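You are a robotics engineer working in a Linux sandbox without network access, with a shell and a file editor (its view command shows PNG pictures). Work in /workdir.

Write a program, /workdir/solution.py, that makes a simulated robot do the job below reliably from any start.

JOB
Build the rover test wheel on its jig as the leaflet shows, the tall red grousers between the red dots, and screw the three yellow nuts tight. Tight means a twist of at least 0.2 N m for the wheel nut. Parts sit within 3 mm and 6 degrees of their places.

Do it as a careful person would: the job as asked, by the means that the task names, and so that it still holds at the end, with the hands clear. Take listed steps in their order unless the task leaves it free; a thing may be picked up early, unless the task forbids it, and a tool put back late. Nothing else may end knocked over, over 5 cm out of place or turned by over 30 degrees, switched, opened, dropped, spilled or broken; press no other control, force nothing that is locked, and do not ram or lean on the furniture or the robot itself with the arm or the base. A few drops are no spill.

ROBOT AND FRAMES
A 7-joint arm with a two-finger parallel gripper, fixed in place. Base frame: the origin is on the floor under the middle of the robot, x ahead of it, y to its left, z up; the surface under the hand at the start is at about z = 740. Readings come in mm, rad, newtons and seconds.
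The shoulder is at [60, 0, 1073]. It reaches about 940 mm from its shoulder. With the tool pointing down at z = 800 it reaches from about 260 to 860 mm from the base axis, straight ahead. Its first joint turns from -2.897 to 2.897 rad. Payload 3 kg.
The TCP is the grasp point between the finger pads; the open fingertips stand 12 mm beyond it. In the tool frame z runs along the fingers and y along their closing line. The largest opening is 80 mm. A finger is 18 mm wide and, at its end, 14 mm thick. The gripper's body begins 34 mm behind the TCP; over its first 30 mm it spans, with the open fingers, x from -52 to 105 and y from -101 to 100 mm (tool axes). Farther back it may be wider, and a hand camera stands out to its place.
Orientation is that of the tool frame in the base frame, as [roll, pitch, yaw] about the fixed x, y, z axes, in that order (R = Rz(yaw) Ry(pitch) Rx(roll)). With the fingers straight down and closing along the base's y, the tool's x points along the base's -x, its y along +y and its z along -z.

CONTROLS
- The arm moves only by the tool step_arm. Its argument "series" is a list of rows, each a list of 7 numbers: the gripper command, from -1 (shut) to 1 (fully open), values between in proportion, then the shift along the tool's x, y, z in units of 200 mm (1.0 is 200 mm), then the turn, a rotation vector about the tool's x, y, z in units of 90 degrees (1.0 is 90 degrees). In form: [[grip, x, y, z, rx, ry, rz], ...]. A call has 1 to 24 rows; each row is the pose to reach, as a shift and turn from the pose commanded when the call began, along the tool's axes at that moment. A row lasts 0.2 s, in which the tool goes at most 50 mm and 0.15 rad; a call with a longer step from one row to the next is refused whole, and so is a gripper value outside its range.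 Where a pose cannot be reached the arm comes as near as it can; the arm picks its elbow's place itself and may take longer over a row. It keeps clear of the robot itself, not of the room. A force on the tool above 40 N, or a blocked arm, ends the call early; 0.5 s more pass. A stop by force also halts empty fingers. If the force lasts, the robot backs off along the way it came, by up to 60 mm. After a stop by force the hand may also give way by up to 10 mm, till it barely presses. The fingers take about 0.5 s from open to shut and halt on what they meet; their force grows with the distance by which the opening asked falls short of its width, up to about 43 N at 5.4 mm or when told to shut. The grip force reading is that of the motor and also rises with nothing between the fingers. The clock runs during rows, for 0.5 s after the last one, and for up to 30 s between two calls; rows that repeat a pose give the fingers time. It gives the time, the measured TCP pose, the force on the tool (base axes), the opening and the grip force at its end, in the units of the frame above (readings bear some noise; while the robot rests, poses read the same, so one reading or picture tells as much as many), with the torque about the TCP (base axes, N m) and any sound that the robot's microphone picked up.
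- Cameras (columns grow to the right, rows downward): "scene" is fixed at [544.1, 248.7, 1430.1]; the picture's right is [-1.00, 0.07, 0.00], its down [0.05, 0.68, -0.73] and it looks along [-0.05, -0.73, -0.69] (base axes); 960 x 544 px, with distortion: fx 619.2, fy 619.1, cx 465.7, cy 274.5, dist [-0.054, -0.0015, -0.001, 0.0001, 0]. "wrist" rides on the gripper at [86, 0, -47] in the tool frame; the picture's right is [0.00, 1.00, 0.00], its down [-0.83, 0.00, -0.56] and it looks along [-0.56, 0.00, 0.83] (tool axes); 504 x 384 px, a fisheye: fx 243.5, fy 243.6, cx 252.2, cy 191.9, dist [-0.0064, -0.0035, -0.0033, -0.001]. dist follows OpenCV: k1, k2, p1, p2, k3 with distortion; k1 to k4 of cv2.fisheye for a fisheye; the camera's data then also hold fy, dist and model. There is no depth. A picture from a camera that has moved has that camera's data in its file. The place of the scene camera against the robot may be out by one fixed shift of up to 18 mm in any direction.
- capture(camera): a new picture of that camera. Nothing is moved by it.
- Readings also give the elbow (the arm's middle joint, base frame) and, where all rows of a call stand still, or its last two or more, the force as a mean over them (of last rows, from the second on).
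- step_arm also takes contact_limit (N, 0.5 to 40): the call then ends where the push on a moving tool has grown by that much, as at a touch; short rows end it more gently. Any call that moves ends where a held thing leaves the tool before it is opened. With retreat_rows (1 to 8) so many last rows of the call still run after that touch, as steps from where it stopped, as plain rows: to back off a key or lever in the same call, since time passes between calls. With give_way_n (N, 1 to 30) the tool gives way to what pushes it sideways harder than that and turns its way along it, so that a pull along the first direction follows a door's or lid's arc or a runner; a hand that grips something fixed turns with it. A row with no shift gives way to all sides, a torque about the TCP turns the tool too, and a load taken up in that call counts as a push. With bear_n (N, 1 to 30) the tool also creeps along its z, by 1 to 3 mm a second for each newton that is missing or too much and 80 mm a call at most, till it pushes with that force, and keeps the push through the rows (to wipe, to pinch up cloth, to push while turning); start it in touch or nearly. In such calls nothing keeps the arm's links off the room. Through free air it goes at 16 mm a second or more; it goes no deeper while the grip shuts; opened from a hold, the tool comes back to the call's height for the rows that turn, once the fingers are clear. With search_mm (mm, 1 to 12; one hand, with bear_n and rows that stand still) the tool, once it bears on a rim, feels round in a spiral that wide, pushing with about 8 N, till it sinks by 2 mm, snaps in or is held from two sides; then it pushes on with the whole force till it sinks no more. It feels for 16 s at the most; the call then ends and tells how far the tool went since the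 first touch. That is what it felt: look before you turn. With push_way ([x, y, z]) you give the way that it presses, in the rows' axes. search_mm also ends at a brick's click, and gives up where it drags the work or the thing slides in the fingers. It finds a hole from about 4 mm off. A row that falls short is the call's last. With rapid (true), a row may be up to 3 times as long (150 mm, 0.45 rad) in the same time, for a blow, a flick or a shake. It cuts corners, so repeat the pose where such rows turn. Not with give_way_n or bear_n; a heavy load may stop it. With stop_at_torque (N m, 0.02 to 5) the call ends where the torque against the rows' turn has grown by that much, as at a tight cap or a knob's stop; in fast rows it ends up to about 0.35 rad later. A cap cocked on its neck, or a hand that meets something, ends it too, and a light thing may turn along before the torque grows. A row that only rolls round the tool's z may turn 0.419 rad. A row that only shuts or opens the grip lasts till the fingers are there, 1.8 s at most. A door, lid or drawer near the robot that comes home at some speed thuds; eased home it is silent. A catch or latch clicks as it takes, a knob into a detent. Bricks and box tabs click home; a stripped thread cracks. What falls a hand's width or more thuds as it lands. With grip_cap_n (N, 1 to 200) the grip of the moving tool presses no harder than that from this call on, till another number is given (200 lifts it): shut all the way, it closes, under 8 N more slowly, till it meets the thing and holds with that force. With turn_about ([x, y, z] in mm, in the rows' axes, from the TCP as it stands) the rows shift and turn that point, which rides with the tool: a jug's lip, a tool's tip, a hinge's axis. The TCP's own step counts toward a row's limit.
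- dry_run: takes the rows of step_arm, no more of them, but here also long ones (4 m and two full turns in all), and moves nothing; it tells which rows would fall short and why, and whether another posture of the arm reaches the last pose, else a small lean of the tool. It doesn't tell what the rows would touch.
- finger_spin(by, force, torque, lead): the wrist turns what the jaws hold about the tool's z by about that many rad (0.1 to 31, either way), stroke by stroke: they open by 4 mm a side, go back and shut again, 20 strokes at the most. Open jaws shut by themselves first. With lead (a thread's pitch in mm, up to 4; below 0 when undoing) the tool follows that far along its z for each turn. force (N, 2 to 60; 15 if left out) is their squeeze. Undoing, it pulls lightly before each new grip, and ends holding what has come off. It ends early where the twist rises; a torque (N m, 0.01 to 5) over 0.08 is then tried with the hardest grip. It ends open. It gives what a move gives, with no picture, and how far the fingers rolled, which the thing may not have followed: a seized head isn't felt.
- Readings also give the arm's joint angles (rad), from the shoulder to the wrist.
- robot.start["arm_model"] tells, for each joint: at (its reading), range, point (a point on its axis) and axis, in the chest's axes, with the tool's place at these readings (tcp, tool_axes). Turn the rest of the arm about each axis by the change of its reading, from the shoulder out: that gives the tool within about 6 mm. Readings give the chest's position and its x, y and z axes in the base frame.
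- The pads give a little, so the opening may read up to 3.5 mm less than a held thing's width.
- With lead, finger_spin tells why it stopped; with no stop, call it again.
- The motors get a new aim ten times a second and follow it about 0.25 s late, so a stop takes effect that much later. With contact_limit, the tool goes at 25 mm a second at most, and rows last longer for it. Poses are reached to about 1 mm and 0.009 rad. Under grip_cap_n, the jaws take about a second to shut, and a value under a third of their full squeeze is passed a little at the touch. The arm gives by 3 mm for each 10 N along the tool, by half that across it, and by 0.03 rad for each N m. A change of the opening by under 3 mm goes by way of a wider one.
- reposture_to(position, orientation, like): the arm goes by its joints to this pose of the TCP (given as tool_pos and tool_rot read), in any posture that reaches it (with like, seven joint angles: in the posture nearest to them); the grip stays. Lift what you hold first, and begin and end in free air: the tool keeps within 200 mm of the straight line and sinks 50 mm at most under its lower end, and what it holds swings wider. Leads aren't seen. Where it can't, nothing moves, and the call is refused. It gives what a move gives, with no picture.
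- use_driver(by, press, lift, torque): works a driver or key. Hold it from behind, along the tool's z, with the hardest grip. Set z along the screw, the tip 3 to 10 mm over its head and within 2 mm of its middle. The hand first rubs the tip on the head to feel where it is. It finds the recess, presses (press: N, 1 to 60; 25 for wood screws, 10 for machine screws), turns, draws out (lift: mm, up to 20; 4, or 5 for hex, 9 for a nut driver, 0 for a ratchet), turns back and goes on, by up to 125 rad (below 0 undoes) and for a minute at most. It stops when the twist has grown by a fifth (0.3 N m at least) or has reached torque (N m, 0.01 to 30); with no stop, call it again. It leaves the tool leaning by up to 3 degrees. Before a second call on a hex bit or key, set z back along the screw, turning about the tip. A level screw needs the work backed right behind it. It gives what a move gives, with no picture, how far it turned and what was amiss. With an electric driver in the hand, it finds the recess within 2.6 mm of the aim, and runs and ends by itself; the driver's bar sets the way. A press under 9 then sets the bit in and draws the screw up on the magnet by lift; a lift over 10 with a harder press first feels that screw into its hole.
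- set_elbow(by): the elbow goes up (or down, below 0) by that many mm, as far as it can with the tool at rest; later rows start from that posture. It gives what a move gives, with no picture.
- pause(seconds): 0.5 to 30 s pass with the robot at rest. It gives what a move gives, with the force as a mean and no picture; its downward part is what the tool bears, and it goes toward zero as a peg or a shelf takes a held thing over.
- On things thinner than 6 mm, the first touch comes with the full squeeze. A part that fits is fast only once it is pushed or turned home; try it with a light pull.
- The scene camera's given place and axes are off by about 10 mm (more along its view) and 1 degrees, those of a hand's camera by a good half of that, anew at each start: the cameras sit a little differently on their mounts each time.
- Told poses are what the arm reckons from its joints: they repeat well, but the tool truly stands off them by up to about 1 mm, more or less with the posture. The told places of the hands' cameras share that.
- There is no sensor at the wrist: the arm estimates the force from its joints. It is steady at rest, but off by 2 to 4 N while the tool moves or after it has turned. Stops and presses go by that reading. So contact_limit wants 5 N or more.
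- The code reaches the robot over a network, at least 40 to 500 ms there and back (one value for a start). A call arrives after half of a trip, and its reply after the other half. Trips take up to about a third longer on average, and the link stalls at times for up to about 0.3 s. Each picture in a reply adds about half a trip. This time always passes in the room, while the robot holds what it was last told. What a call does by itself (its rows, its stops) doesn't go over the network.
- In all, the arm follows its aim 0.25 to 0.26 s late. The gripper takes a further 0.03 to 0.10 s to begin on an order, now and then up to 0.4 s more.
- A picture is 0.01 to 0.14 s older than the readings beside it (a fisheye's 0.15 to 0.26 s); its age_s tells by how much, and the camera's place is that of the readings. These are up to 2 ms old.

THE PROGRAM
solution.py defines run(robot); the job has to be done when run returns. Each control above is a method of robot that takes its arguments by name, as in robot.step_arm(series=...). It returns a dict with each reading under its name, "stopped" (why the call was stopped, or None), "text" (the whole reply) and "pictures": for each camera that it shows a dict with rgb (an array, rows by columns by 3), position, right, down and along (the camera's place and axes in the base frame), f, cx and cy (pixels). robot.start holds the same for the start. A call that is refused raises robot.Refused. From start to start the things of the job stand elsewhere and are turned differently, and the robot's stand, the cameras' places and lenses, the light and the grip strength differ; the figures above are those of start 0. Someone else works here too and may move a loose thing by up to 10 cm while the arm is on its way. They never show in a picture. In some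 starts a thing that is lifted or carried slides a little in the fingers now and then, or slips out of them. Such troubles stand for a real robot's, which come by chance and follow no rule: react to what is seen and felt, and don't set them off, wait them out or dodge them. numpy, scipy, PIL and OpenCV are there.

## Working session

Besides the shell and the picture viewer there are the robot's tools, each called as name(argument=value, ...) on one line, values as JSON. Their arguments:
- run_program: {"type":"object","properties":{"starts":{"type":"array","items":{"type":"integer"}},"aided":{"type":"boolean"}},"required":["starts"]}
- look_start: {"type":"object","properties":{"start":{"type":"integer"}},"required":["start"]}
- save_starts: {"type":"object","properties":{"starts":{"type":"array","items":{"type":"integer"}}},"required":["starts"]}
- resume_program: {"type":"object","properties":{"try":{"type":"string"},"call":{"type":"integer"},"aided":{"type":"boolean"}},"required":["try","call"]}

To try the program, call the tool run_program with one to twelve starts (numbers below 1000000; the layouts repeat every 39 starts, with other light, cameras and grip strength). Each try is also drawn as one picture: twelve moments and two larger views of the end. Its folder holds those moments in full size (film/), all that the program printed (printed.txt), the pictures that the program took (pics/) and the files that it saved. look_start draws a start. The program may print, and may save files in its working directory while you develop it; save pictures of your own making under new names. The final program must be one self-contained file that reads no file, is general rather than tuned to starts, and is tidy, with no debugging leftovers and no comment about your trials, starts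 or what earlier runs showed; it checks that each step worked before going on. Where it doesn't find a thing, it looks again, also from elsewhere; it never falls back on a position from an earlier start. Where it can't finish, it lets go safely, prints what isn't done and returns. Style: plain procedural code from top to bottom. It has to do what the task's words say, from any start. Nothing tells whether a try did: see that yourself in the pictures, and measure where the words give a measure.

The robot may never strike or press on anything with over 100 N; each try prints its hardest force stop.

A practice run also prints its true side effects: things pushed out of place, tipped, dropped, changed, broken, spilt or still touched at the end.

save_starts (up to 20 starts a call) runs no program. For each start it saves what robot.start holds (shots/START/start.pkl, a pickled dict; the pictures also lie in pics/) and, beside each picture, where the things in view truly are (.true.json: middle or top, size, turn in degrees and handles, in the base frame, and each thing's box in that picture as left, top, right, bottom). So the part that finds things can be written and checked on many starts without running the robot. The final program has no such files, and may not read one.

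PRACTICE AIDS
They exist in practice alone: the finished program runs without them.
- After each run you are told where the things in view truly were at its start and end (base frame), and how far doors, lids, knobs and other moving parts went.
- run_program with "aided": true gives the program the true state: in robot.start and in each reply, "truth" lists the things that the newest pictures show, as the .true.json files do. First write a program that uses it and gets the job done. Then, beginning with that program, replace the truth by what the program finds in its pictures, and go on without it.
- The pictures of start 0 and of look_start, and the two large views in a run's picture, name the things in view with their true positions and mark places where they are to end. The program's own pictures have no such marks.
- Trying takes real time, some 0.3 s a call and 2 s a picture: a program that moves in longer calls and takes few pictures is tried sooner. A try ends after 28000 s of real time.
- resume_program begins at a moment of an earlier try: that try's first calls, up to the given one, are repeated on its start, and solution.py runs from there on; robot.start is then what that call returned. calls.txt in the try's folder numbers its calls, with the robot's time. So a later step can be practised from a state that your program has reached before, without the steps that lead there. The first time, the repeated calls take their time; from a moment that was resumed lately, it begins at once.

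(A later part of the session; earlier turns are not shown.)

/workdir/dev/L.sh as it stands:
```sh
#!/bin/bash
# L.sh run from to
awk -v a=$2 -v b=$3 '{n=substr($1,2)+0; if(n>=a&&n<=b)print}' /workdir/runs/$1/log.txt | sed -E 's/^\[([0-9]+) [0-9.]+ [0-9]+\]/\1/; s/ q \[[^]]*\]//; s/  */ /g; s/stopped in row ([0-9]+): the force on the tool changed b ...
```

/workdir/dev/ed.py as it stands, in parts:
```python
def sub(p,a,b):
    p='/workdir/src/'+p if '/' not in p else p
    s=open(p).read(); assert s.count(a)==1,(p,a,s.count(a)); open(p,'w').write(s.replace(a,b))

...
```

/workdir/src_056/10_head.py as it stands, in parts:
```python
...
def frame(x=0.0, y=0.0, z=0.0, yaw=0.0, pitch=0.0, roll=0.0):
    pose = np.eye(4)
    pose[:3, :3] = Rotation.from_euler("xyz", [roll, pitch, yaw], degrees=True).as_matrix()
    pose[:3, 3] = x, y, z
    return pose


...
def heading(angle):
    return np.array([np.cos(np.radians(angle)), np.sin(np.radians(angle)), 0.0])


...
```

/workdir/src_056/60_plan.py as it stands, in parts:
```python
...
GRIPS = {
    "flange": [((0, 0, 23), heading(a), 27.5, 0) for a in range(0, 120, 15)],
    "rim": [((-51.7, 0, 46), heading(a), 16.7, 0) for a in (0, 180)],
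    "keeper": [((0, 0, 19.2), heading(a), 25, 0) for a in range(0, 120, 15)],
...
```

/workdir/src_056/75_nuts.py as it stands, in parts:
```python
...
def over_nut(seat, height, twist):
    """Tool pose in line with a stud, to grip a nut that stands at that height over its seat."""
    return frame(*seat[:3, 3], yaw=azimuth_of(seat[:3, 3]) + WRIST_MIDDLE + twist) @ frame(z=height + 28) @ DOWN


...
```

```bash
cd /workdir && for f in runs/0[2-5]*/log.txt; do n=$(grep -n -m1 "stops so far" $f | cut -d: -f1); [ -n "$n" ] && [ $n -gt 3 ] && { echo "== $f"; sed -n "$((n-2)),$((n+1))p" $f | sed -E 's/ q \[[^]]*\]//; s/  */ /g' | cut -c1-210; }; done | tail -70
```

```text
== runs/020_start1/log.txt
[40 77.2 59] . [449.9, 199.9, 900.2] F [2.9, 1.8, -9.3] op 29.7 0.0 
[41 79.0 61] . [448.9, 200.2, 763.4] F [2.4, 0.8, -7.4] op 29.7 0.0 
[42 81.1 63] . [449.3, 200.9, 752.4] F [0.0, 0.2, -0.1] op 29.7 0.0 stopped in row 7: the force on the tool passed its limit at 40 N (the readings are from after the stop); the commanded pose is now the measure
[43 82.4 63] . [449.4, 200.9, 752.5] F [0.6, -0.5, -0.1] op 29.7 0.0 {'stops so far': '1, the hardest at 40 N'}
== runs/022_start3/log.txt
[255 487.5 522] . [-196.0, 534.3, 784.2] F [-0.9, -1.3, 1.0] op 38.6 0.0 
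[256 487.5 523] confirm low [-195.36 549.29 743.81] yaw 0.8 tilt 90.0 q 0.46 [0.53 0.48] [ 0.2 -0.29 0.16 -0.01]
[257 490.1 524] . [-195.8, 534.6, 755.1] F [0.1, 0.3, -0.9] op 38.6 0.1 stopped in row 8: the force on the tool passed its limit at 40 N (the readings are from after the stop); the commanded pose is now the mea
[257 490.1 524] at grip [ 0.15 0.64 -0.12 -0.1 0.38 0.24]
== runs/022_start4/log.txt
[932 2550.8 3788] at grip [-0.29 0.17 0.14 -0.07 0.22 -0.09]
[933 2552.0 3790] . [620.9, 87.6, 857.7] F [-2.1, 0.4, 0.0] op 24.4 25.2 
[934 2553.6 3794] . [620.9, 87.9, 861.2] F [2.4, 1.0, -5.2] op 24.3 24.9 stopped in row 2: the force on the tool passed its limit at 46 N (the readings are from after the stop); the commanded pose is now the me
[935 2555.2 3798] . [620.8, 88.0, 864.2] F [-0.2, 2.5, -1.2] op 24.0 25.0 stopped in row 2: the force on the tool passed its limit at 40 N (the readings are from after the stop); the commanded pose is now the m
== runs/022_start6/log.txt
[133 302.3 314] in [-0.01 -1.57 16.13]
[134 304.3 317] . [710.1, 63.0, 842.9] F [16.2, 0.8, -3.6] op 47.7 0.0 
[135 305.5 318] . [709.0, 62.8, 843.0] F [-0.8, 0.6, 1.9] op 44.7 0.0 stopped in row 3: the force on the tool passed its limit at 46 N (the readings are from after the stop); the commanded pose is now the measu
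[136 307.6 320] . [711.0, 62.5, 842.8] F [7.5, 1.4, -0.3] op 49.1 0.2 {'stops so far': '1, the hardest at 46 N'}
== runs/025_start22/log.txt
[126 264.5 277] hold *0.72 [-1. 0.2 -0.4 -1.3] 0.72 [-1. 0.2 -0.4 -1.4] 0.72 [-1. 0.2 -0.3 -1.3] 0.72 [-1. 0.2 -0.3 -1.4]
[127 268.7 280] . [287.1, 602.7, 752.5] F [-1.8, 0.5, 4.9] op 44.1 24.0 
[128 269.7 281] . [287.6, 602.2, 752.4] F [-0.2, 0.2, 1.8] op 58.0 0.0 stopped in row 1: the force on the tool passed its limit at 40 N (the readings are from after the stop); the commanded pose is now the meas
[129 271.1 282] . [287.7, 602.8, 802.3] F [0.2, 0.3, 0.4] op 58.0 0.0 {'stops so far': '1, the hardest at 40 N'}
== runs/028_start18/log.txt
[136 369.5 382] . [299.2, 556.9, 766.8] F [-0.5, 0.8, 0.0] op 0.0 16.2 
[137 371.8 384] . [299.3, 557.7, 762.3] F [0.9, -0.4, -0.5] op 0.0 17.0 stopped in row 9: the force on the tool changed by as much as was asked; the commanded pose now lies on the row's line, as far along as th
[138 374.3 386] . [291.5, 573.4, 763.0] F [-0.1, -0.4, 0.6] op 0.0 0.3 stopped in row 10: the force on the tool passed its limit at 40 N (the readings are from after the stop); the commanded pose is now the mea
[139 375.5 387] . [291.1, 573.2, 770.3] F [0.5, 0.2, -0.5] op 0.0 0.1 {'stops so far': '1, the hardest at 40 N'}
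== runs/029_start15/log.txt
[204 486.8 566] . [299.2, 403.3, 779.2] F [-1.0, -0.3, -0.5] op 0.0 25.9 
[205 488.7 568] . [300.1, 403.0, 776.4] F [0.2, -0.2, -0.2] op 0.0 26.7 stopped in row 7: the force on the tool changed by as much as was asked; the commanded pose now lies on the row's line, as far along as th
[206 489.9 569] . [298.6, 404.7, 776.4] F [1.1, 0.6, 0.4] op 0.0 0.3 stopped in row 3: the force on the tool passed its limit at 40 N (the readings are from after the stop); the commanded pose is now the measur
[207 491.0 570] . [298.4, 404.5, 784.1] F [0.2, 0.3, -1.8] op 0.0 0.0 {'stops so far': '1, the hardest at 40 N'}
== runs/029_start2/log.txt
[417 884.7 1070] . [384.4, 323.8, 754.9] F [-1.1, -0.3, 5.0] op 38.8 0.0 
[417 884.7 1070] at grip [-0.03 -0.64 0.22 0.04 0.13 0.14]
[418 885.5 1071] . [384.8, 323.1, 754.9] F [0.8, 0.0, 0.0] op 31.3 0.4 stopped in row 1: the force on the tool passed its limit at 40 N (the readings are from after the stop); the commanded pose is now the meas
[419 886.4 1072] . [384.0, 324.5, 755.3] F [0.6, 0.2, -1.0] op 38.1 0.2 {'stops so far': '1, the hardest at 40 N'}
== runs/029_start20/log.txt
[476 1014.4 1293] ===== ['nut [466.45 84.97 758.88] yaw -0.0 tilt 0.0 q 0.00']
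[477 1015.6 1294] . [667.9, 313.7, 861.7] F [-2.3, -4.1, -4.9] op 38.1 0.2 {'out of reach, approached as far as the arm can': 'row 1 (row 1: joint 7 at its end (1 is at the shoulder); short by 27.0 mm and 0.0 r
[478 1018.2 1300] . [676.1, 300.0, 855.4] F [1.5, -5.7, -4.6] op 38.1 0.0 the force on the tool passed its limit at 55 N (the readings are from after the stop); the commanded pose is now the measured one {'stop
[478 1018.2 1302] plan nut [466.45 84.97 758.88] yaw -0.0 tilt 0.0 q 0.00 cost -0.0 [ 25. 38. 0. -135. 340.]
== runs/052_start52001/log.txt
[7 14.9 9] . [20.4, 440.0, 779.9] F [-1.1, 0.4, 0.0] op 58.1 0.1 
[8 19.0 12] . [19.7, 441.2, 751.5] F [-0.8, -1.1, 4.5] op 58.2 0.4 
[9 20.1 13] . [19.7, 441.3, 751.5] F [1.4, -1.9, 3.1] op 28.1 0.2 stopped in row 1: the force on the tool passed its limit at 40 N (the readings are from after the stop); the commanded pose is now the measured 
[10 21.6 14] . [19.9, 441.8, 801.3] F [0.6, 0.9, -1.2] op 24.6 0.1 {'stops so far': '1, the hardest at 40 N'}
== runs/053_start52001/log.txt
[8 16.1 11] . [20.2, 439.8, 780.2] F [-0.6, 0.9, -0.5] op 58.0 0.1 
[9 20.2 13] . [19.7, 440.7, 751.5] F [-0.6, -0.2, 1.0] op 58.0 0.1 stopped in row 16: the force on the tool changed by as much as was asked; the commanded pose now lies on the row's line, as far along as the to
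[10 21.2 14] . [19.5, 439.9, 752.0] F [0.5, -1.3, -0.2] op 51.7 0.0 stopped in row 1: the force on the tool passed its limit at 40 N (the readings are from after the stop); the commanded pose is now the measure
[11 22.7 15] . [20.1, 440.0, 801.6] F [0.7, 0.3, -0.8] op 24.6 0.2 {'stops so far': '1, the hardest at 40 N'}
```

resume_program(try="056_start52018", call=78)

```text
start 52018: the program ran to its end; ended at 150 s after 0 calls; force stops 1, the hardest at 40 N; side effects: none; picture: runs/070_start52018/film.png
truly, at the start (base frame, mm): hub flange middle [568.0, 607.0, 752.0], turned -56.0 degrees; slotted rim middle [229.0, 357.0, 765.0], turned -36.0 degrees; tall grouser middle [589.0, 248.0, 768.0], turned 49.0 degrees; low grouser middle [546.0, 278.0, 768.0], turned 49.0 degrees; low grouser middle [625.0, 210.0, 768.0], turned 49.0 degrees; tall grouser middle [672.0, 265.0, 768.0], turned 49.0 degrees; low grouser middle [590.0, 329.0, 768.0], turned 49.0 degrees; low grouser middle [629.0, 295.0, 768.0], turned 49.0 degrees; tall grouser middle [637.0, 384.0, 768.0], turned 49.0 degrees; low grouser middle [673.0, 345.0, 768.0], turned 49.0 degrees; low grouser middle [712.0, 311.0, 768.0], turned 49.0 degrees; keeper disc middle [397.0, 638.0, 748.0], turned -29.0 degrees; wheel nut middle [498.0, 227.0, 759.0], turned 139.0 degrees; wheel nut middle [539.0, 191.0, 759.0], turned 139.0 degrees; wheel nut middle [583.0, 130.0, 759.0], turned 94.0 degrees; sample tin middle [712.0, 139.0, 757.0], turned -38.0 degrees
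truly, at the end (base frame, mm): hub flange middle [510.0, 461.0, 782.0], turned -46.0 degrees; slotted rim middle [510.0, 461.0, 803.0], turned -45.0 degrees; tall grouser middle [589.0, 248.0, 768.0], turned 49.0 degrees; low grouser middle [546.0, 278.0, 768.0], turned 49.0 degrees; low grouser middle [625.0, 210.0, 768.0], turned 49.0 degrees; tall grouser middle [672.0, 265.0, 768.0], turned 49.0 degrees; low grouser middle [590.0, 329.0, 768.0], turned 49.0 degrees; low grouser middle [629.0, 295.0, 768.0], turned 49.0 degrees; tall grouser middle [637.0, 384.0, 768.0], turned 49.0 degrees; low grouser middle [673.0, 345.0, 768.0], turned 49.0 degrees; low grouser middle [712.0, 311.0, 768.0], turned 49.0 degrees; keeper disc middle [397.0, 638.0, 748.0], turned -29.0 degrees; wheel nut middle [498.0, 227.0, 759.0], turned 139.0 degrees; wheel nut middle [539.0, 191.0, 759.0], turned 139.0 degrees; wheel nut middle [583.0, 130.0, 759.0], turned 94.0 degrees; parts board middle [608.0, 270.0, 748.0], turned -41.0 degrees
{'stopped': None, 't': 150.2, 'tool_pos': [637.6, 383.0, 788.1], 'tool_rot': [3.138, -0.002, 2.428], 'contact_force': [1.3, -2.0, 1.2], 'torque': [0.07, 0.1, 0.02], 'opening': 50.8, 'grasp_force': 0.0, 'joint angles': [0.637, 0.826, -0.059, 1.592, 0.068, 0.724, 1.258], 'elbow': [293.9, 167.0, 1227.1], "joints allow a turn about the tool's z of": [1.222, -5.411], 'stops so far': '1, the hardest at 40 N'}
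```

```bash
cd /workdir && paste <(sed -n 40,80p runs/056_start52018/calls.txt) <(sed -n 40,80p runs/057_start52018/calls.txt); dev/L.sh 057_start52018 36 76 170
```

```text
40 100.9 s step_arm	40 97.4 s step_arm
41 102.7 s step_arm	41 98.8 s step_arm
42 104.1 s step_arm	42 100.2 s step_arm
43 104.9 s step_arm	43 101.0 s step_arm
44 104.9 s capture	44 101.1 s capture
45 105.3 s dry_run	45 101.4 s dry_run
46 108.3 s step_arm	46 104.5 s step_arm
47 109.2 s step_arm	47 105.3 s step_arm
48 109.2 s capture	48 105.3 s capture
49 110.8 s step_arm	49 107.0 s step_arm
50 111.0 s dry_run	50 107.2 s dry_run
51 114.2 s step_arm	51 110.4 s step_arm
52 115.0 s step_arm	52 111.2 s step_arm
53 115.1 s capture	53 111.3 s capture
54 118.1 s step_arm	54 114.3 s step_arm
55 118.9 s step_arm	55 115.1 s step_arm
56 119.0 s capture	56 115.2 s capture
57 121.5 s step_arm	57 118.0 s step_arm
58 122.5 s step_arm	58 119.0 s step_arm
59 122.6 s dry_run	59 119.1 s dry_run
60 127.7 s step_arm	60 124.2 s step_arm
61 128.5 s step_arm	61 125.0 s step_arm
62 129.2 s step_arm	62 125.8 s step_arm
63 129.3 s capture	63 125.8 s capture
64 131.4 s step_arm	64 128.2 s step_arm
65 132.8 s step_arm	65 129.6 s step_arm
66 135.8 s step_arm	66 132.6 s step_arm
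67 136.7 s step_arm	67 133.6 s step_arm
68 138.1 s step_arm	68 135.0 s step_arm
69 138.9 s step_arm	69 135.8 s step_arm
70 139.0 s capture	70 135.8 s capture
71 139.4 s dry_run	71 136.2 s dry_run
72 142.8 s step_arm	72 139.7 s step_arm
73 143.6 s step_arm	73 140.5 s step_arm
74 143.7 s capture	74 140.5 s capture
75 146.7 s step_arm	75 143.6 s step_arm
76 147.5 s step_arm	76 144.4 s step_arm
77 147.6 s capture	77 144.5 s capture
78 150.2 s step_arm	78 147.2 s step_arm
79 151.7 s step_arm	79 148.2 s step_arm
80 151.8 s dry_run	80 148.3 s dry_run
36 . [510.3 461.6 847.9] F [-1.8 0.4 -3.3] op 27.3 37.6 TOUCH r4 
37 . [512.2 461.3 807.9] F [-3.5 -1.2 2.7] op 27.2 38.0 {'the tool went since the first touch': [1.2 0.3 -1.5]}
37 in [ 2.08 0.19 15.16]
38 . [512.2 461.2 807.7] F [-2.8 -1.0 -1.0] op 40.2 0.1 
39 . [511.1 460.5 855.2] F [-0.6 -1.2 -1.5] op 40.2 0.0 
40 . [511.2 460.7 855.2] F [-1.3 -1.1 -1.6] op 40.2 0.0 
41 seated? flange home 0.68 [ 0.47 -0.52 -0.77] high 0.69 [ 0.15 -0.72 -1.03 0.15 -0.29 -0.44] -> -0.8 mm
41 strict 0.68
41 ===== []
41 ===== ['rim [228.65 356.21 765.27] yaw 14.4 tilt 0.1 q 0.00']
41 plan rim [228.65 356.21 765.27] yaw 14.4 tilt 0.1 q 0.00 cost -0.1 [ 17. 30. -0. -129. 366.]
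42 . [242.4 403.0 857.3] F [-2.5 -2.3 -2.1] op 29.2 0.1 
43 . [242.6 403.0 857.2] F [-2.4 -2.3 -1.9] op 29.2 0.0 
44 confirm rim [229.47 356.7 764.63] yaw 54.3 tilt 0.2 q 0.88 [0.64 0.88 0.89] [ 1. 0.18 -0.64 39.86] [ 0.09 -0.13 -0.11 40.01]
45 . [242.5 402.7 907.6] F [-2.7 -1.0 -1.7] op 29.2 0.1 
45 ===== ['rim [229.47 356.7 764.63] yaw 54.3 tilt 0.2 q 0.00']
45 plan rim [229.47 356.7 764.63] yaw 54.3 tilt 0.2 q 0.00 cost -0.1 [ 17. 30. 0. -94. 352.]
46 . [207.7 403.9 859.9] F [-0.9 -0.4 0.0] op 29.2 0.1 
47 . [207.7 403.8 860.1] F [-1.1 -0.4 0.2] op 29.2 0.1 
48 confirm rim [229.66 356.7 764.61] yaw 54.3 tilt 0.2 q 0.83 [0.83 0.83 0.83] [ 0.16 -0.16 -0.02 0.03] [ 0.03 -0.01 -0.01 0.01]
49 . [208.7 404.0 813.6] F [-1.0 0.1 -0.3] op 29.2 0.0 
50 . [208.7 404.0 813.6] F [-0.7 0.2 -0.3] op 29.2 0.0 
51 confirm rim [229.66 356.77 764.56] yaw 54.3 tilt 0.2 q 0.82 [0.82 0.82 0.81] [ 0.11 0.04 -0.05 -0.01] [ 0.02 -0. -0. 0.01]
52 . [208.9 403.4 785.9] F [0.0 -2.4 -0.8] op 29.2 0.0 
52 at grip [-0.34 -0.67 -0.4 0.14 0.08 -0.05]
53 . [208.8 403.4 785.9] F [-0.7 -2.2 -0.9] op 16.8 38.5 
54 . [497.7 510.4 907.5] F [-1.0 -1.4 -3.4] op 16.8 38.1 
55 . [497.5 510.5 907.7] F [-0.7 -1.1 -3.6] op 16.8 38.1 
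56 . [497.5 510.5 907.6] F [-0.8 -0.9 -3.7] op 16.8 37.4 
57 hold *0.65 [ 0.1 0.2 -0.4 0.1] 0.65 [ 0.1 0.2 -0.4 0.1] 0.66 [ 0.1 0.2 -0.4 0.1] 0.65 [ 0.1 0.2 -0.4 0.1] 0.65 [ 0.1 0.2 -0.4 0.1]
58 . [496.6 511.8 895.1] F [0.7 -0.4 -2.5] op 16.8 38.1 
58 over [ 0.37 0.97 -0.11 -0.32 0.03 -0.14] rise 0.0
59 . [497.5 510.9 882.9] F [-0.5 1.2 -2.9] op 16.8 38.1 
60 . [497.8 510.8 824.0] F [2.6 -0.7 -3.5] op 16.8 38.2 
60 in [ 0.59 -0.16 0.01]
61 . [497.8 510.9 824.2] F [1.7 -0.4 -0.3] op 29.8 0.1 
62 . [497.6 510.8 873.7] F [0.5 -0.2 -1.2] op 29.8 0.2 
63 . [497.6 510.8 873.6] F [0.5 -0.2 -0.8] op 29.8 0.1 
64 seated? rim home 0.80 [ 0.19 0.47 -0.58] high 0.80 [ 0.54 0.17 -0.59 -0.04 -0.15 0.32] -> -0.6 mm
64 strict 0.80
64 ===== []
64 ===== ['tall [637.33 383.58 767.1 ] yaw 50.2 tilt 0.0 q 0.00']
64 plan tall [637.33 383.58 767.1 ] yaw 50.2 tilt 0.0 q 0.00 cost 7.0 [ 38. 50. 0. -121. 610.]
65 . [638.0 383.2 863.5] F [0.4 -2.6 0.2] op 50.8 0.0 
66 . [638.0 383.2 863.4] F [-0.2 -2.6 -0.3] op 50.8 0.1 
67 confirm tall [637.14 383.5 766.73] yaw 48.9 tilt 0.0 q 0.66 [0.66 0.66 0.67] [-0.18 0.51 -0.36 -1.3 ] [ 0. 0.13 0.02 -0.34]
68 . [636.9 383.7 816.4] F [0.6 -0.3 0.8] op 50.8 0.1 
69 . [637.0 383.7 816.6] F [0.5 -0.6 0.8] op 50.8 0.0 
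70 confirm tall [637.48 383.25 766.51] yaw 48.4 tilt 0.1 q 0.65 [0.65 0.65 0.64] [ 0.02 -0.29 -0.22 -0.48] [-0. 0.01 -0.01 -0.05]
71 . [637.2 383.6 787.3] F [0.5 0.8 -1.0] op 50.8 0.1 
71 at grip [ 0.41 0.07 0.71 -0.35 -0.03 0.11]
72 . [637.3 383.7 787.4] F [0.0 0.7 -1.5] op 36.8 38.2 
73 . [444.7 478.6 899.9] F [1.0 2.9 -0.9] op 36.8 37.6 
74 . [445.1 478.5 886.3] F [2.4 4.0 -0.6] op 36.8 38.0 
75 . [445.1 478.6 886.4] F [2.3 3.7 -0.8] op 36.8 38.5 
76 hold *0.67 [-0.2 0.1 -0.9 -0.8] 0.68 [-0.1 0.2 -0.9 -0.9] 0.67 [-0.2 0.1 -0.9 -0.8] 0.68 [-0.1 0.2 -0.9 -0.9] 0.68 [-0.1 0.2 -0.9 -0.9]
76 rim 0.80 [ 0.03 0.04 -0.03]
```

```bash
cd /workdir && head -5 solution.py && wc -l solution.py dev/solution_056.py
```

```text
def run(robot):
    r = robot.start
    print({k: r[k] for k in r if k not in ("pictures", "text", "arm_model", "truth", "chest axes", "chest position")})
    3 solution.py
 1682 dev/solution_056.py
 1685 total
```

resume_program(try="056_start52018", call=66)

```text
start 52018: the program ran to its end; ended at 136 s after 0 calls; force stops 1, the hardest at 40 N; side effects: wheel rim is still touched; picture: runs/071_start52018/film.png
truly, at the start (base frame, mm): hub flange middle [568.0, 607.0, 752.0], turned -56.0 degrees; slotted rim middle [229.0, 357.0, 765.0], turned -36.0 degrees; tall grouser middle [589.0, 248.0, 768.0], turned 49.0 degrees; low grouser middle [546.0, 278.0, 768.0], turned 49.0 degrees; low grouser middle [625.0, 210.0, 768.0], turned 49.0 degrees; tall grouser middle [672.0, 265.0, 768.0], turned 49.0 degrees; low grouser middle [590.0, 329.0, 768.0], turned 49.0 degrees; low grouser middle [629.0, 295.0, 768.0], turned 49.0 degrees; tall grouser middle [637.0, 384.0, 768.0], turned 49.0 degrees; low grouser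 middle [673.0, 345.0, 768.0], turned 49.0 degrees; low grouser middle [712.0, 311.0, 768.0], turned 49.0 degrees; keeper disc middle [397.0, 638.0, 748.0], turned -29.0 degrees; wheel nut middle [498.0, 227.0, 759.0], turned 139.0 degrees; wheel nut middle [539.0, 191.0, 759.0], turned 139.0 degrees; wheel nut middle [583.0, 130.0, 759.0], turned 94.0 degrees; sample tin middle [712.0, 139.0, 757.0], turned -38.0 degrees
truly, at the end (base frame, mm): slotted rim middle [510.0, 461.0, 803.0], turned -45.0 degrees; tall grouser middle [589.0, 248.0, 768.0], turned 49.0 degrees; low grouser middle [546.0, 278.0, 768.0], turned 49.0 degrees; low grouser middle [625.0, 210.0, 768.0], turned 49.0 degrees; tall grouser middle [672.0, 265.0, 768.0], turned 49.0 degrees; keeper disc middle [397.0, 638.0, 748.0], turned -29.0 degrees; wheel nut middle [498.0, 227.0, 759.0], turned 139.0 degrees; wheel nut middle [539.0, 191.0, 759.0], turned 139.0 degrees; wheel nut middle [583.0, 130.0, 759.0], turned 94.0 degrees; wheel leaflet middle [724.0, 674.0, 873.0], turned -45.0 degrees; parts board middle [608.0, 270.0, 748.0], turned -41.0 degrees; sample tin middle [774.0, 202.0, 757.0], turned -49.0 degrees; sample tin middle [712.0, 139.0, 757.0], turned -38.0 degrees
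{'stopped': None, 't': 135.8, 'tool_pos': [496.0, 510.5, 824.0], 'tool_rot': [3.14, -0.003, -2.874], 'contact_force': [-0.6, 0.8, -1.4], 'torque': [0.03, 0.06, -0.08], 'opening': 16.8, 'grasp_force': 37.9, 'joint angles': [0.738, 0.703, 0.14, 1.712, -0.129, 0.737, 0.674], 'elbow': [249.9, 188.0, 1261.1], "joints allow a turn about the tool's z of": [1.92, -4.712], 'stops so far': '1, the hardest at 40 N'}
```

resume_program(try="056_start52018", call=42)

```text
start 52018: the program ran to its end; ended at 104 s after 0 calls; force stops 1, the hardest at 40 N; side effects: none; picture: runs/072_start52018/film.png
truly, at the start (base frame, mm): hub flange middle [568.0, 607.0, 752.0], turned -56.0 degrees; slotted rim middle [229.0, 357.0, 765.0], turned -36.0 degrees; tall grouser middle [589.0, 248.0, 768.0], turned 49.0 degrees; low grouser middle [546.0, 278.0, 768.0], turned 49.0 degrees; low grouser middle [625.0, 210.0, 768.0], turned 49.0 degrees; tall grouser middle [672.0, 265.0, 768.0], turned 49.0 degrees; low grouser middle [590.0, 329.0, 768.0], turned 49.0 degrees; low grouser middle [629.0, 295.0, 768.0], turned 49.0 degrees; tall grouser middle [637.0, 384.0, 768.0], turned 49.0 degrees; low grouser middle [673.0, 345.0, 768.0], turned 49.0 degrees; low grouser middle [712.0, 311.0, 768.0], turned 49.0 degrees; keeper disc middle [397.0, 638.0, 748.0], turned -29.0 degrees; wheel nut middle [498.0, 227.0, 759.0], turned 139.0 degrees; wheel nut middle [539.0, 191.0, 759.0], turned 139.0 degrees; wheel nut middle [583.0, 130.0, 759.0], turned 94.0 degrees; sample tin middle [712.0, 139.0, 757.0], turned -38.0 degrees
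truly, at the end (base frame, mm): hub flange middle [510.0, 462.0, 782.0], turned -45.0 degrees; slotted rim middle [229.0, 357.0, 765.0], turned -36.0 degrees; tall grouser middle [589.0, 248.0, 768.0], turned 49.0 degrees; low grouser middle [546.0, 278.0, 768.0], turned 49.0 degrees; low grouser middle [625.0, 210.0, 768.0], turned 49.0 degrees; tall grouser middle [672.0, 265.0, 768.0], turned 49.0 degrees; low grouser middle [590.0, 329.0, 768.0], turned 49.0 degrees; low grouser middle [629.0, 295.0, 768.0], turned 49.0 degrees; tall grouser middle [637.0, 384.0, 768.0], turned 49.0 degrees; low grouser middle [673.0, 345.0, 768.0], turned 49.0 degrees; low grouser middle [712.0, 311.0, 768.0], turned 49.0 degrees; keeper disc middle [397.0, 638.0, 748.0], turned -29.0 degrees; wheel nut middle [498.0, 227.0, 759.0], turned 139.0 degrees; wheel nut middle [539.0, 191.0, 759.0], turned 139.0 degrees; wheel nut middle [583.0, 130.0, 759.0], turned 94.0 degrees; parts board middle [608.0, 270.0, 748.0], turned -41.0 degrees
{'stopped': 'stopped in row 4: the force on the tool passed its limit at 40 N (the readings are from after the stop); the commanded pose is now the measured one', 't': 104.1, 'tool_pos': [508.0, 458.1, 834.0], 'tool_rot': [-3.135, 0.0, -2.351], 'contact_force': [0.5, 0.3, -1.7], 'torque': [0.23, -0.23, -0.09], 'opening': 40.4, 'grasp_force': 0.0, 'joint angles': [0.539, 0.623, 0.274, 1.854, -0.258, 0.7, 0.173], 'elbow': [261.9, 147.0, 1283.1], "joints allow a turn about the tool's z of": [2.618, -4.189], 'stops so far': '1, the hardest at 40 N', 'stopped in row 4': 'the force on the tool passed its limit at 40 N (the readings are from after the stop); the commanded pose is now the measured one'}
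```

resume_program(try="056_start52018", call=65)

```text
start 52018: the program ran to its end; ended at 133 s after 0 calls; force stops 1, the hardest at 40 N; side effects: wheel rim is still touched; picture: runs/073_start52018/film.png
truly, at the start (base frame, mm): hub flange middle [568.0, 607.0, 752.0], turned -56.0 degrees; slotted rim middle [229.0, 357.0, 765.0], turned -36.0 degrees; tall grouser middle [589.0, 248.0, 768.0], turned 49.0 degrees; low grouser middle [546.0, 278.0, 768.0], turned 49.0 degrees; low grouser middle [625.0, 210.0, 768.0], turned 49.0 degrees; tall grouser middle [672.0, 265.0, 768.0], turned 49.0 degrees; low grouser middle [590.0, 329.0, 768.0], turned 49.0 degrees; low grouser middle [629.0, 295.0, 768.0], turned 49.0 degrees; tall grouser middle [637.0, 384.0, 768.0], turned 49.0 degrees; low grouser middle [673.0, 345.0, 768.0], turned 49.0 degrees; low grouser middle [712.0, 311.0, 768.0], turned 49.0 degrees; keeper disc middle [397.0, 638.0, 748.0], turned -29.0 degrees; wheel nut middle [498.0, 227.0, 759.0], turned 139.0 degrees; wheel nut middle [539.0, 191.0, 759.0], turned 139.0 degrees; wheel nut middle [583.0, 130.0, 759.0], turned 94.0 degrees; sample tin middle [712.0, 139.0, 757.0], turned -38.0 degrees
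truly, at the end (base frame, mm): hub flange middle [510.0, 462.0, 782.0], turned -45.0 degrees; slotted rim middle [510.0, 461.0, 862.0], turned -45.0 degrees; tall grouser middle [589.0, 248.0, 768.0], turned 49.0 degrees; low grouser middle [546.0, 278.0, 768.0], turned 49.0 degrees; low grouser middle [625.0, 210.0, 768.0], turned 49.0 degrees; low grouser middle [590.0, 329.0, 768.0], turned 49.0 degrees; low grouser middle [629.0, 295.0, 768.0], turned 49.0 degrees; keeper disc middle [397.0, 638.0, 748.0], turned -29.0 degrees; wheel nut middle [498.0, 227.0, 759.0], turned 139.0 degrees; wheel nut middle [539.0, 191.0, 759.0], turned 139.0 degrees; wheel nut middle [583.0, 130.0, 759.0], turned 94.0 degrees; wheel leaflet middle [724.0, 674.0, 873.0], turned -45.0 degrees; parts board middle [608.0, 270.0, 748.0], turned -41.0 degrees; sample tin middle [712.0, 139.0, 757.0], turned -38.0 degrees
{'stopped': None, 't': 132.8, 'tool_pos': [496.2, 510.6, 882.3], 'tool_rot': [3.14, -0.003, -2.874], 'contact_force': [0.9, 1.2, -5.6], 'torque': [0.07, 0.13, 0.05], 'opening': 16.8, 'grasp_force': 37.9, 'joint angles': [0.728, 0.6, 0.154, 1.717, -0.112, 0.834, 0.663], 'elbow': [234.9, 173.0, 1288.1], "joints allow a turn about the tool's z of": [1.92, -4.712], 'stops so far': '1, the hardest at 40 N'}
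```

resume_program(try="056_start52013", call=294)

```text
start 52013: the program ran to its end; ended at 457 s after 0 calls; force stops 0; side effects: none; picture: runs/074_start52013/film.png
truly, at the start (base frame, mm): hub flange middle [7.0, 761.0, 752.0], turned 67.0 degrees; slotted rim middle [-63.0, 433.0, 765.0], turned -116.0 degrees; tall grouser middle [248.0, 604.0, 768.0], turned 104.0 degrees; low grouser middle [199.0, 586.0, 768.0], turned 104.0 degrees; low grouser middle [300.0, 611.0, 768.0], turned 104.0 degrees; tall grouser middle [282.0, 681.0, 768.0], turned 104.0 degrees; low grouser middle [183.0, 651.0, 768.0], turned 104.0 degrees; low grouser middle [233.0, 663.0, 768.0], turned 104.0 degrees; tall grouser middle [165.0, 721.0, 768.0], turned 104.0 degrees; low grouser middle [217.0, 728.0, 768.0], turned 104.0 degrees; low grouser middle [267.0, 741.0, 768.0], turned 104.0 degrees; keeper disc middle [-195.0, 677.0, 748.0], turned -120.0 degrees; wheel nut middle [228.0, 518.0, 759.0], turned -170.0 degrees; wheel nut middle [267.0, 530.0, 759.0], turned -166.0 degrees; wheel nut middle [320.0, 543.0, 759.0], turned -166.0 degrees; sample tin middle [405.0, 552.0, 757.0], turned 7.0 degrees
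truly, at the end (base frame, mm): slotted rim middle [35.0, 638.0, 803.0], turned -119.0 degrees; tall grouser middle [34.0, 705.0, 805.0], turned 91.0 degrees; low grouser middle [-25.0, 648.0, 805.0], turned 171.0 degrees; low grouser middle [74.0, 685.0, 805.0], turned 51.0 degrees; tall grouser middle [-23.0, 603.0, 805.0], turned -150.0 degrees; low grouser middle [57.0, 579.0, 805.0], turned -70.0 degrees; low grouser middle [95.0, 649.0, 805.0], turned 10.0 degrees; tall grouser middle [94.0, 605.0, 805.0], turned -28.0 degrees; low grouser middle [-5.0, 684.0, 805.0], turned 131.0 degrees; low grouser middle [15.0, 580.0, 805.0], turned -109.0 degrees; keeper disc middle [35.0, 637.0, 837.0], turned 121.0 degrees; wheel nut middle [227.0, 518.0, 759.0], turned -170.0 degrees; wheel nut middle [266.0, 530.0, 759.0], turned -166.0 degrees; wheel nut middle [319.0, 543.0, 759.0], turned -166.0 degrees; parts board middle [240.0, 631.0, 748.0], turned 14.0 degrees; wheel leaflet middle [23.0, 933.0, 873.0], turned -1.0 degrees
{'stopped': None, 't': 456.8, 'tool_pos': [34.7, 636.4, 896.9], 'tool_rot': [3.136, -0.018, 1.585], 'contact_force': [-0.3, -0.9, -1.1], 'torque': [-0.14, 0.14, -0.23], 'opening': 38.0, 'grasp_force': 0.2, 'joint angles': [1.114, 0.541, 0.539, 1.88, -0.382, 0.805, -2.871], 'elbow': [120.0, 219.1, 1308.1], "joints allow a turn about the tool's z of": [5.585, -1.047]}
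```

resume_program(try="056_start52013", call=312)

```text
start 52013: the program ran to its end; ended at 482 s after 0 calls; force stops 0; side effects: wheel nut0 is still touched; picture: runs/075_start52013/film.png
truly, at the start (base frame, mm): hub flange middle [7.0, 761.0, 752.0], turned 67.0 degrees; slotted rim middle [-63.0, 433.0, 765.0], turned -116.0 degrees; tall grouser middle [248.0, 604.0, 768.0], turned 104.0 degrees; low grouser middle [199.0, 586.0, 768.0], turned 104.0 degrees; low grouser middle [300.0, 611.0, 768.0], turned 104.0 degrees; tall grouser middle [282.0, 681.0, 768.0], turned 104.0 degrees; low grouser middle [183.0, 651.0, 768.0], turned 104.0 degrees; low grouser middle [233.0, 663.0, 768.0], turned 104.0 degrees; tall grouser middle [165.0, 721.0, 768.0], turned 104.0 degrees; low grouser middle [217.0, 728.0, 768.0], turned 104.0 degrees; low grouser middle [267.0, 741.0, 768.0], turned 104.0 degrees; keeper disc middle [-195.0, 677.0, 748.0], turned -120.0 degrees; wheel nut middle [228.0, 518.0, 759.0], turned -170.0 degrees; wheel nut middle [267.0, 530.0, 759.0], turned -166.0 degrees; wheel nut middle [320.0, 543.0, 759.0], turned -166.0 degrees; sample tin middle [405.0, 552.0, 757.0], turned 7.0 degrees
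truly, at the end (base frame, mm): slotted rim middle [35.0, 638.0, 803.0], turned -119.0 degrees; tall grouser middle [34.0, 705.0, 805.0], turned 91.0 degrees; low grouser middle [-25.0, 648.0, 805.0], turned 171.0 degrees; low grouser middle [74.0, 685.0, 805.0], turned 51.0 degrees; tall grouser middle [-23.0, 603.0, 805.0], turned -150.0 degrees; low grouser middle [57.0, 579.0, 805.0], turned -70.0 degrees; low grouser middle [95.0, 649.0, 805.0], turned 10.0 degrees; tall grouser middle [94.0, 605.0, 805.0], turned -28.0 degrees; low grouser middle [-5.0, 684.0, 805.0], turned 131.0 degrees; low grouser middle [15.0, 580.0, 805.0], turned -109.0 degrees; keeper disc middle [35.0, 637.0, 837.0], turned 121.0 degrees; wheel nut middle [35.0, 669.0, 851.0], turned 42.0 degrees; wheel nut middle [266.0, 530.0, 759.0], turned -166.0 degrees; wheel nut middle [319.0, 543.0, 759.0], turned -166.0 degrees; parts board middle [240.0, 631.0, 748.0], turned 14.0 degrees; wheel leaflet middle [23.0, 933.0, 873.0], turned -1.0 degrees
{'stopped': "stopped in row 4: the force on the tool changed by as much as was asked; the commanded pose now lies on the row's line, as far along as the tool got", 't': 481.8, 'tool_pos': [34.8, 668.5, 862.1], 'tool_rot': [3.14, 0.019, -1.571], 'contact_force': [-0.3, 0.8, 0.6], 'torque': [-0.17, 0.02, 0.05], 'opening': 24.4, 'grasp_force': 24.6, 'joint angles': [1.573, 0.613, 0.038, 1.754, -0.031, 0.756, 0.056], 'elbow': [56.0, 249.1, 1284.1], "joints allow a turn about the tool's z of": [2.443, -4.189], 'stopped in row 4': "the force on the tool changed by as much as was asked; the commanded pose now lies on the row's line, as far along as the tool got"}
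```

```bash
cd /workdir && cp solution.py dev/stub.py; sed -n 295,330p runs/056_start52013/calls.txt | tr '\n' ';'
```

```text
295 457.6 s step_arm;296 457.7 s capture;297 458.2 s dry_run;298 461.4 s step_arm;299 462.2 s step_arm;300 462.2 s capture;301 465.2 s step_arm;302 466.0 s step_arm;303 466.0 s capture;304 468.7 s step_arm;305 469.7 s step_arm;306 469.8 s dry_run;307 474.8 s step_arm;308 477.2 s step_arm;309 478.0 s step_arm;310 478.0 s capture;311 480.2 s step_arm;312 481.6 s step_arm;313 482.5 s step_arm;314 483.9 s step_arm;315 484.7 s step_arm;316 484.7 s capture;317 490.0 s step_arm;318 491.7 s step_arm;319 493.5 s step_arm;320 494.5 s step_arm;321 497.4 s step_arm;322 498.4 s step_arm;323 501.4 s step_arm;324 503.1 s step_arm;325 506.6 s step_arm;326 507.5 s step_arm;327 510.5 s step_arm;328 511.5 s step_arm;329 514.5 s step_arm;330 515.8 s step_arm;
```

resume_program(try="056_start52013", call=324)

```text
start 52013: the program ran to its end; ended at 503 s after 0 calls; force stops 0; side effects: wheel nut0 is still touched; picture: runs/076_start52013/film.png
truly, at the start (base frame, mm): hub flange middle [7.0, 761.0, 752.0], turned 67.0 degrees; slotted rim middle [-63.0, 433.0, 765.0], turned -116.0 degrees; tall grouser middle [248.0, 604.0, 768.0], turned 104.0 degrees; low grouser middle [199.0, 586.0, 768.0], turned 104.0 degrees; low grouser middle [300.0, 611.0, 768.0], turned 104.0 degrees; tall grouser middle [282.0, 681.0, 768.0], turned 104.0 degrees; low grouser middle [183.0, 651.0, 768.0], turned 104.0 degrees; low grouser middle [233.0, 663.0, 768.0], turned 104.0 degrees; tall grouser middle [165.0, 721.0, 768.0], turned 104.0 degrees; low grouser middle [217.0, 728.0, 768.0], turned 104.0 degrees; low grouser middle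 [267.0, 741.0, 768.0], turned 104.0 degrees; keeper disc middle [-195.0, 677.0, 748.0], turned -120.0 degrees; wheel nut middle [228.0, 518.0, 759.0], turned -170.0 degrees; wheel nut middle [267.0, 530.0, 759.0], turned -166.0 degrees; wheel nut middle [320.0, 543.0, 759.0], turned -166.0 degrees; sample tin middle [405.0, 552.0, 757.0], turned 7.0 degrees
truly, at the end (base frame, mm): slotted rim middle [35.0, 638.0, 803.0], turned -119.0 degrees; tall grouser middle [34.0, 705.0, 805.0], turned 91.0 degrees; low grouser middle [-25.0, 648.0, 805.0], turned 171.0 degrees; low grouser middle [74.0, 685.0, 805.0], turned 51.0 degrees; tall grouser middle [-23.0, 603.0, 805.0], turned -150.0 degrees; low grouser middle [57.0, 579.0, 805.0], turned -70.0 degrees; low grouser middle [95.0, 649.0, 805.0], turned 10.0 degrees; tall grouser middle [94.0, 605.0, 805.0], turned -28.0 degrees; low grouser middle [-5.0, 684.0, 805.0], turned 131.0 degrees; low grouser middle [15.0, 580.0, 805.0], turned -109.0 degrees; keeper disc middle [35.0, 637.0, 837.0], turned 121.0 degrees; wheel nut middle [35.0, 669.0, 850.0], turned 134.0 degrees; wheel nut middle [266.0, 530.0, 759.0], turned -166.0 degrees; wheel nut middle [319.0, 543.0, 759.0], turned -166.0 degrees; parts board middle [240.0, 631.0, 748.0], turned 14.0 degrees; wheel leaflet middle [23.0, 933.0, 873.0], turned -1.0 degrees
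{'stopped': None, 't': 502.6, 'tool_pos': [34.8, 668.8, 863.3], 'tool_rot': [-3.136, 0.0, 1.656], 'contact_force': [1.6, -0.3, -0.6], 'mean force': [1.63, -0.2, -0.51], 'torque': [-0.25, 0.0, 0.2], 'opening': 25.0, 'grasp_force': 9.9, 'joint angles': [1.107, 0.717, 0.576, 1.714, -0.487, 0.859, -2.902], 'elbow': [135.9, 252.1, 1266.1], "joints allow a turn about the tool's z of": [5.76, -0.873]}
```

resume_program(try="056_start52013", call=349)

```text
start 52013: the program ran to its end; ended at 553 s after 0 calls; force stops 0; side effects: wheel nut0 is still touched; picture: runs/077_start52013/film.png
truly, at the start (base frame, mm): hub flange middle [7.0, 761.0, 752.0], turned 67.0 degrees; slotted rim middle [-63.0, 433.0, 765.0], turned -116.0 degrees; tall grouser middle [248.0, 604.0, 768.0], turned 104.0 degrees; low grouser middle [199.0, 586.0, 768.0], turned 104.0 degrees; low grouser middle [300.0, 611.0, 768.0], turned 104.0 degrees; tall grouser middle [282.0, 681.0, 768.0], turned 104.0 degrees; low grouser middle [183.0, 651.0, 768.0], turned 104.0 degrees; low grouser middle [233.0, 663.0, 768.0], turned 104.0 degrees; tall grouser middle [165.0, 721.0, 768.0], turned 104.0 degrees; low grouser middle [217.0, 728.0, 768.0], turned 104.0 degrees; low grouser middle [267.0, 741.0, 768.0], turned 104.0 degrees; keeper disc middle [-195.0, 677.0, 748.0], turned -120.0 degrees; wheel nut middle [228.0, 518.0, 759.0], turned -170.0 degrees; wheel nut middle [267.0, 530.0, 759.0], turned -166.0 degrees; wheel nut middle [320.0, 543.0, 759.0], turned -166.0 degrees; sample tin middle [405.0, 552.0, 757.0], turned 7.0 degrees
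truly, at the end (base frame, mm): slotted rim middle [35.0, 638.0, 803.0], turned -119.0 degrees; tall grouser middle [34.0, 705.0, 805.0], turned 91.0 degrees; low grouser middle [-25.0, 648.0, 805.0], turned 171.0 degrees; low grouser middle [74.0, 685.0, 805.0], turned 51.0 degrees; tall grouser middle [-23.0, 603.0, 805.0], turned -150.0 degrees; low grouser middle [57.0, 579.0, 805.0], turned -70.0 degrees; low grouser middle [95.0, 649.0, 805.0], turned 11.0 degrees; tall grouser middle [94.0, 605.0, 805.0], turned -28.0 degrees; low grouser middle [-5.0, 684.0, 805.0], turned 131.0 degrees; low grouser middle [15.0, 580.0, 805.0], turned -109.0 degrees; keeper disc middle [35.0, 637.0, 836.0], turned 121.0 degrees; wheel nut middle [35.0, 669.0, 845.0], turned 50.0 degrees; wheel nut middle [266.0, 530.0, 759.0], turned -166.0 degrees; wheel nut middle [319.0, 543.0, 759.0], turned -166.0 degrees; parts board middle [240.0, 631.0, 748.0], turned 14.0 degrees; wheel leaflet middle [23.0, 933.0, 873.0], turned -1.0 degrees
{'stopped': None, 't': 553.0, 'tool_pos': [34.9, 668.9, 857.4], 'tool_rot': [-3.141, 0.0, -3.058], 'contact_force': [2.1, -4.0, -1.2], 'torque': [0.31, 0.17, 0.08], 'opening': 24.6, 'grasp_force': 10.3, 'joint angles': [1.857, 0.653, -0.281, 1.728, 0.237, 0.794, 1.381], 'elbow': [10.0, 251.1, 1276.1], "joints allow a turn about the tool's z of": [1.047, -5.585]}
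```

```bash
cd /workdir && python3 - <<'E'
exec(open('dev/ed.py').read())
sub('60_plan.py','''    "flange": [((0, 0, 23), heading(a), 27.5, 0) for a in range(0, 120, 15)],
''','''    "flange": [((3, 0, 23), heading(a), 27.5, 0) for a in (-90, 90)]        # off-centre: more room between the studs
    + [((0, 0, 23), heading(a), 27.5, 0.5) for a in range(0, 120, 15)],
''')
sub('75_nuts.py','frame(z=height + 28)','frame(z=height + 29.5)')
sub('75_nuts.py','''"""Tool pose in line with a stud, to grip a nut that stands at that height over its seat."""''','''"""Tool pose in line with a stud and clear of the keeper's knob, to grip a nut at that height over its seat."""''')
E
python3 dev/build.py final && awk 'length>120' solution.py | wc -l && cp solution.py dev/solution_078.py && python3 dev/build.py
```

```text
1683 lines
0
1759 lines
```

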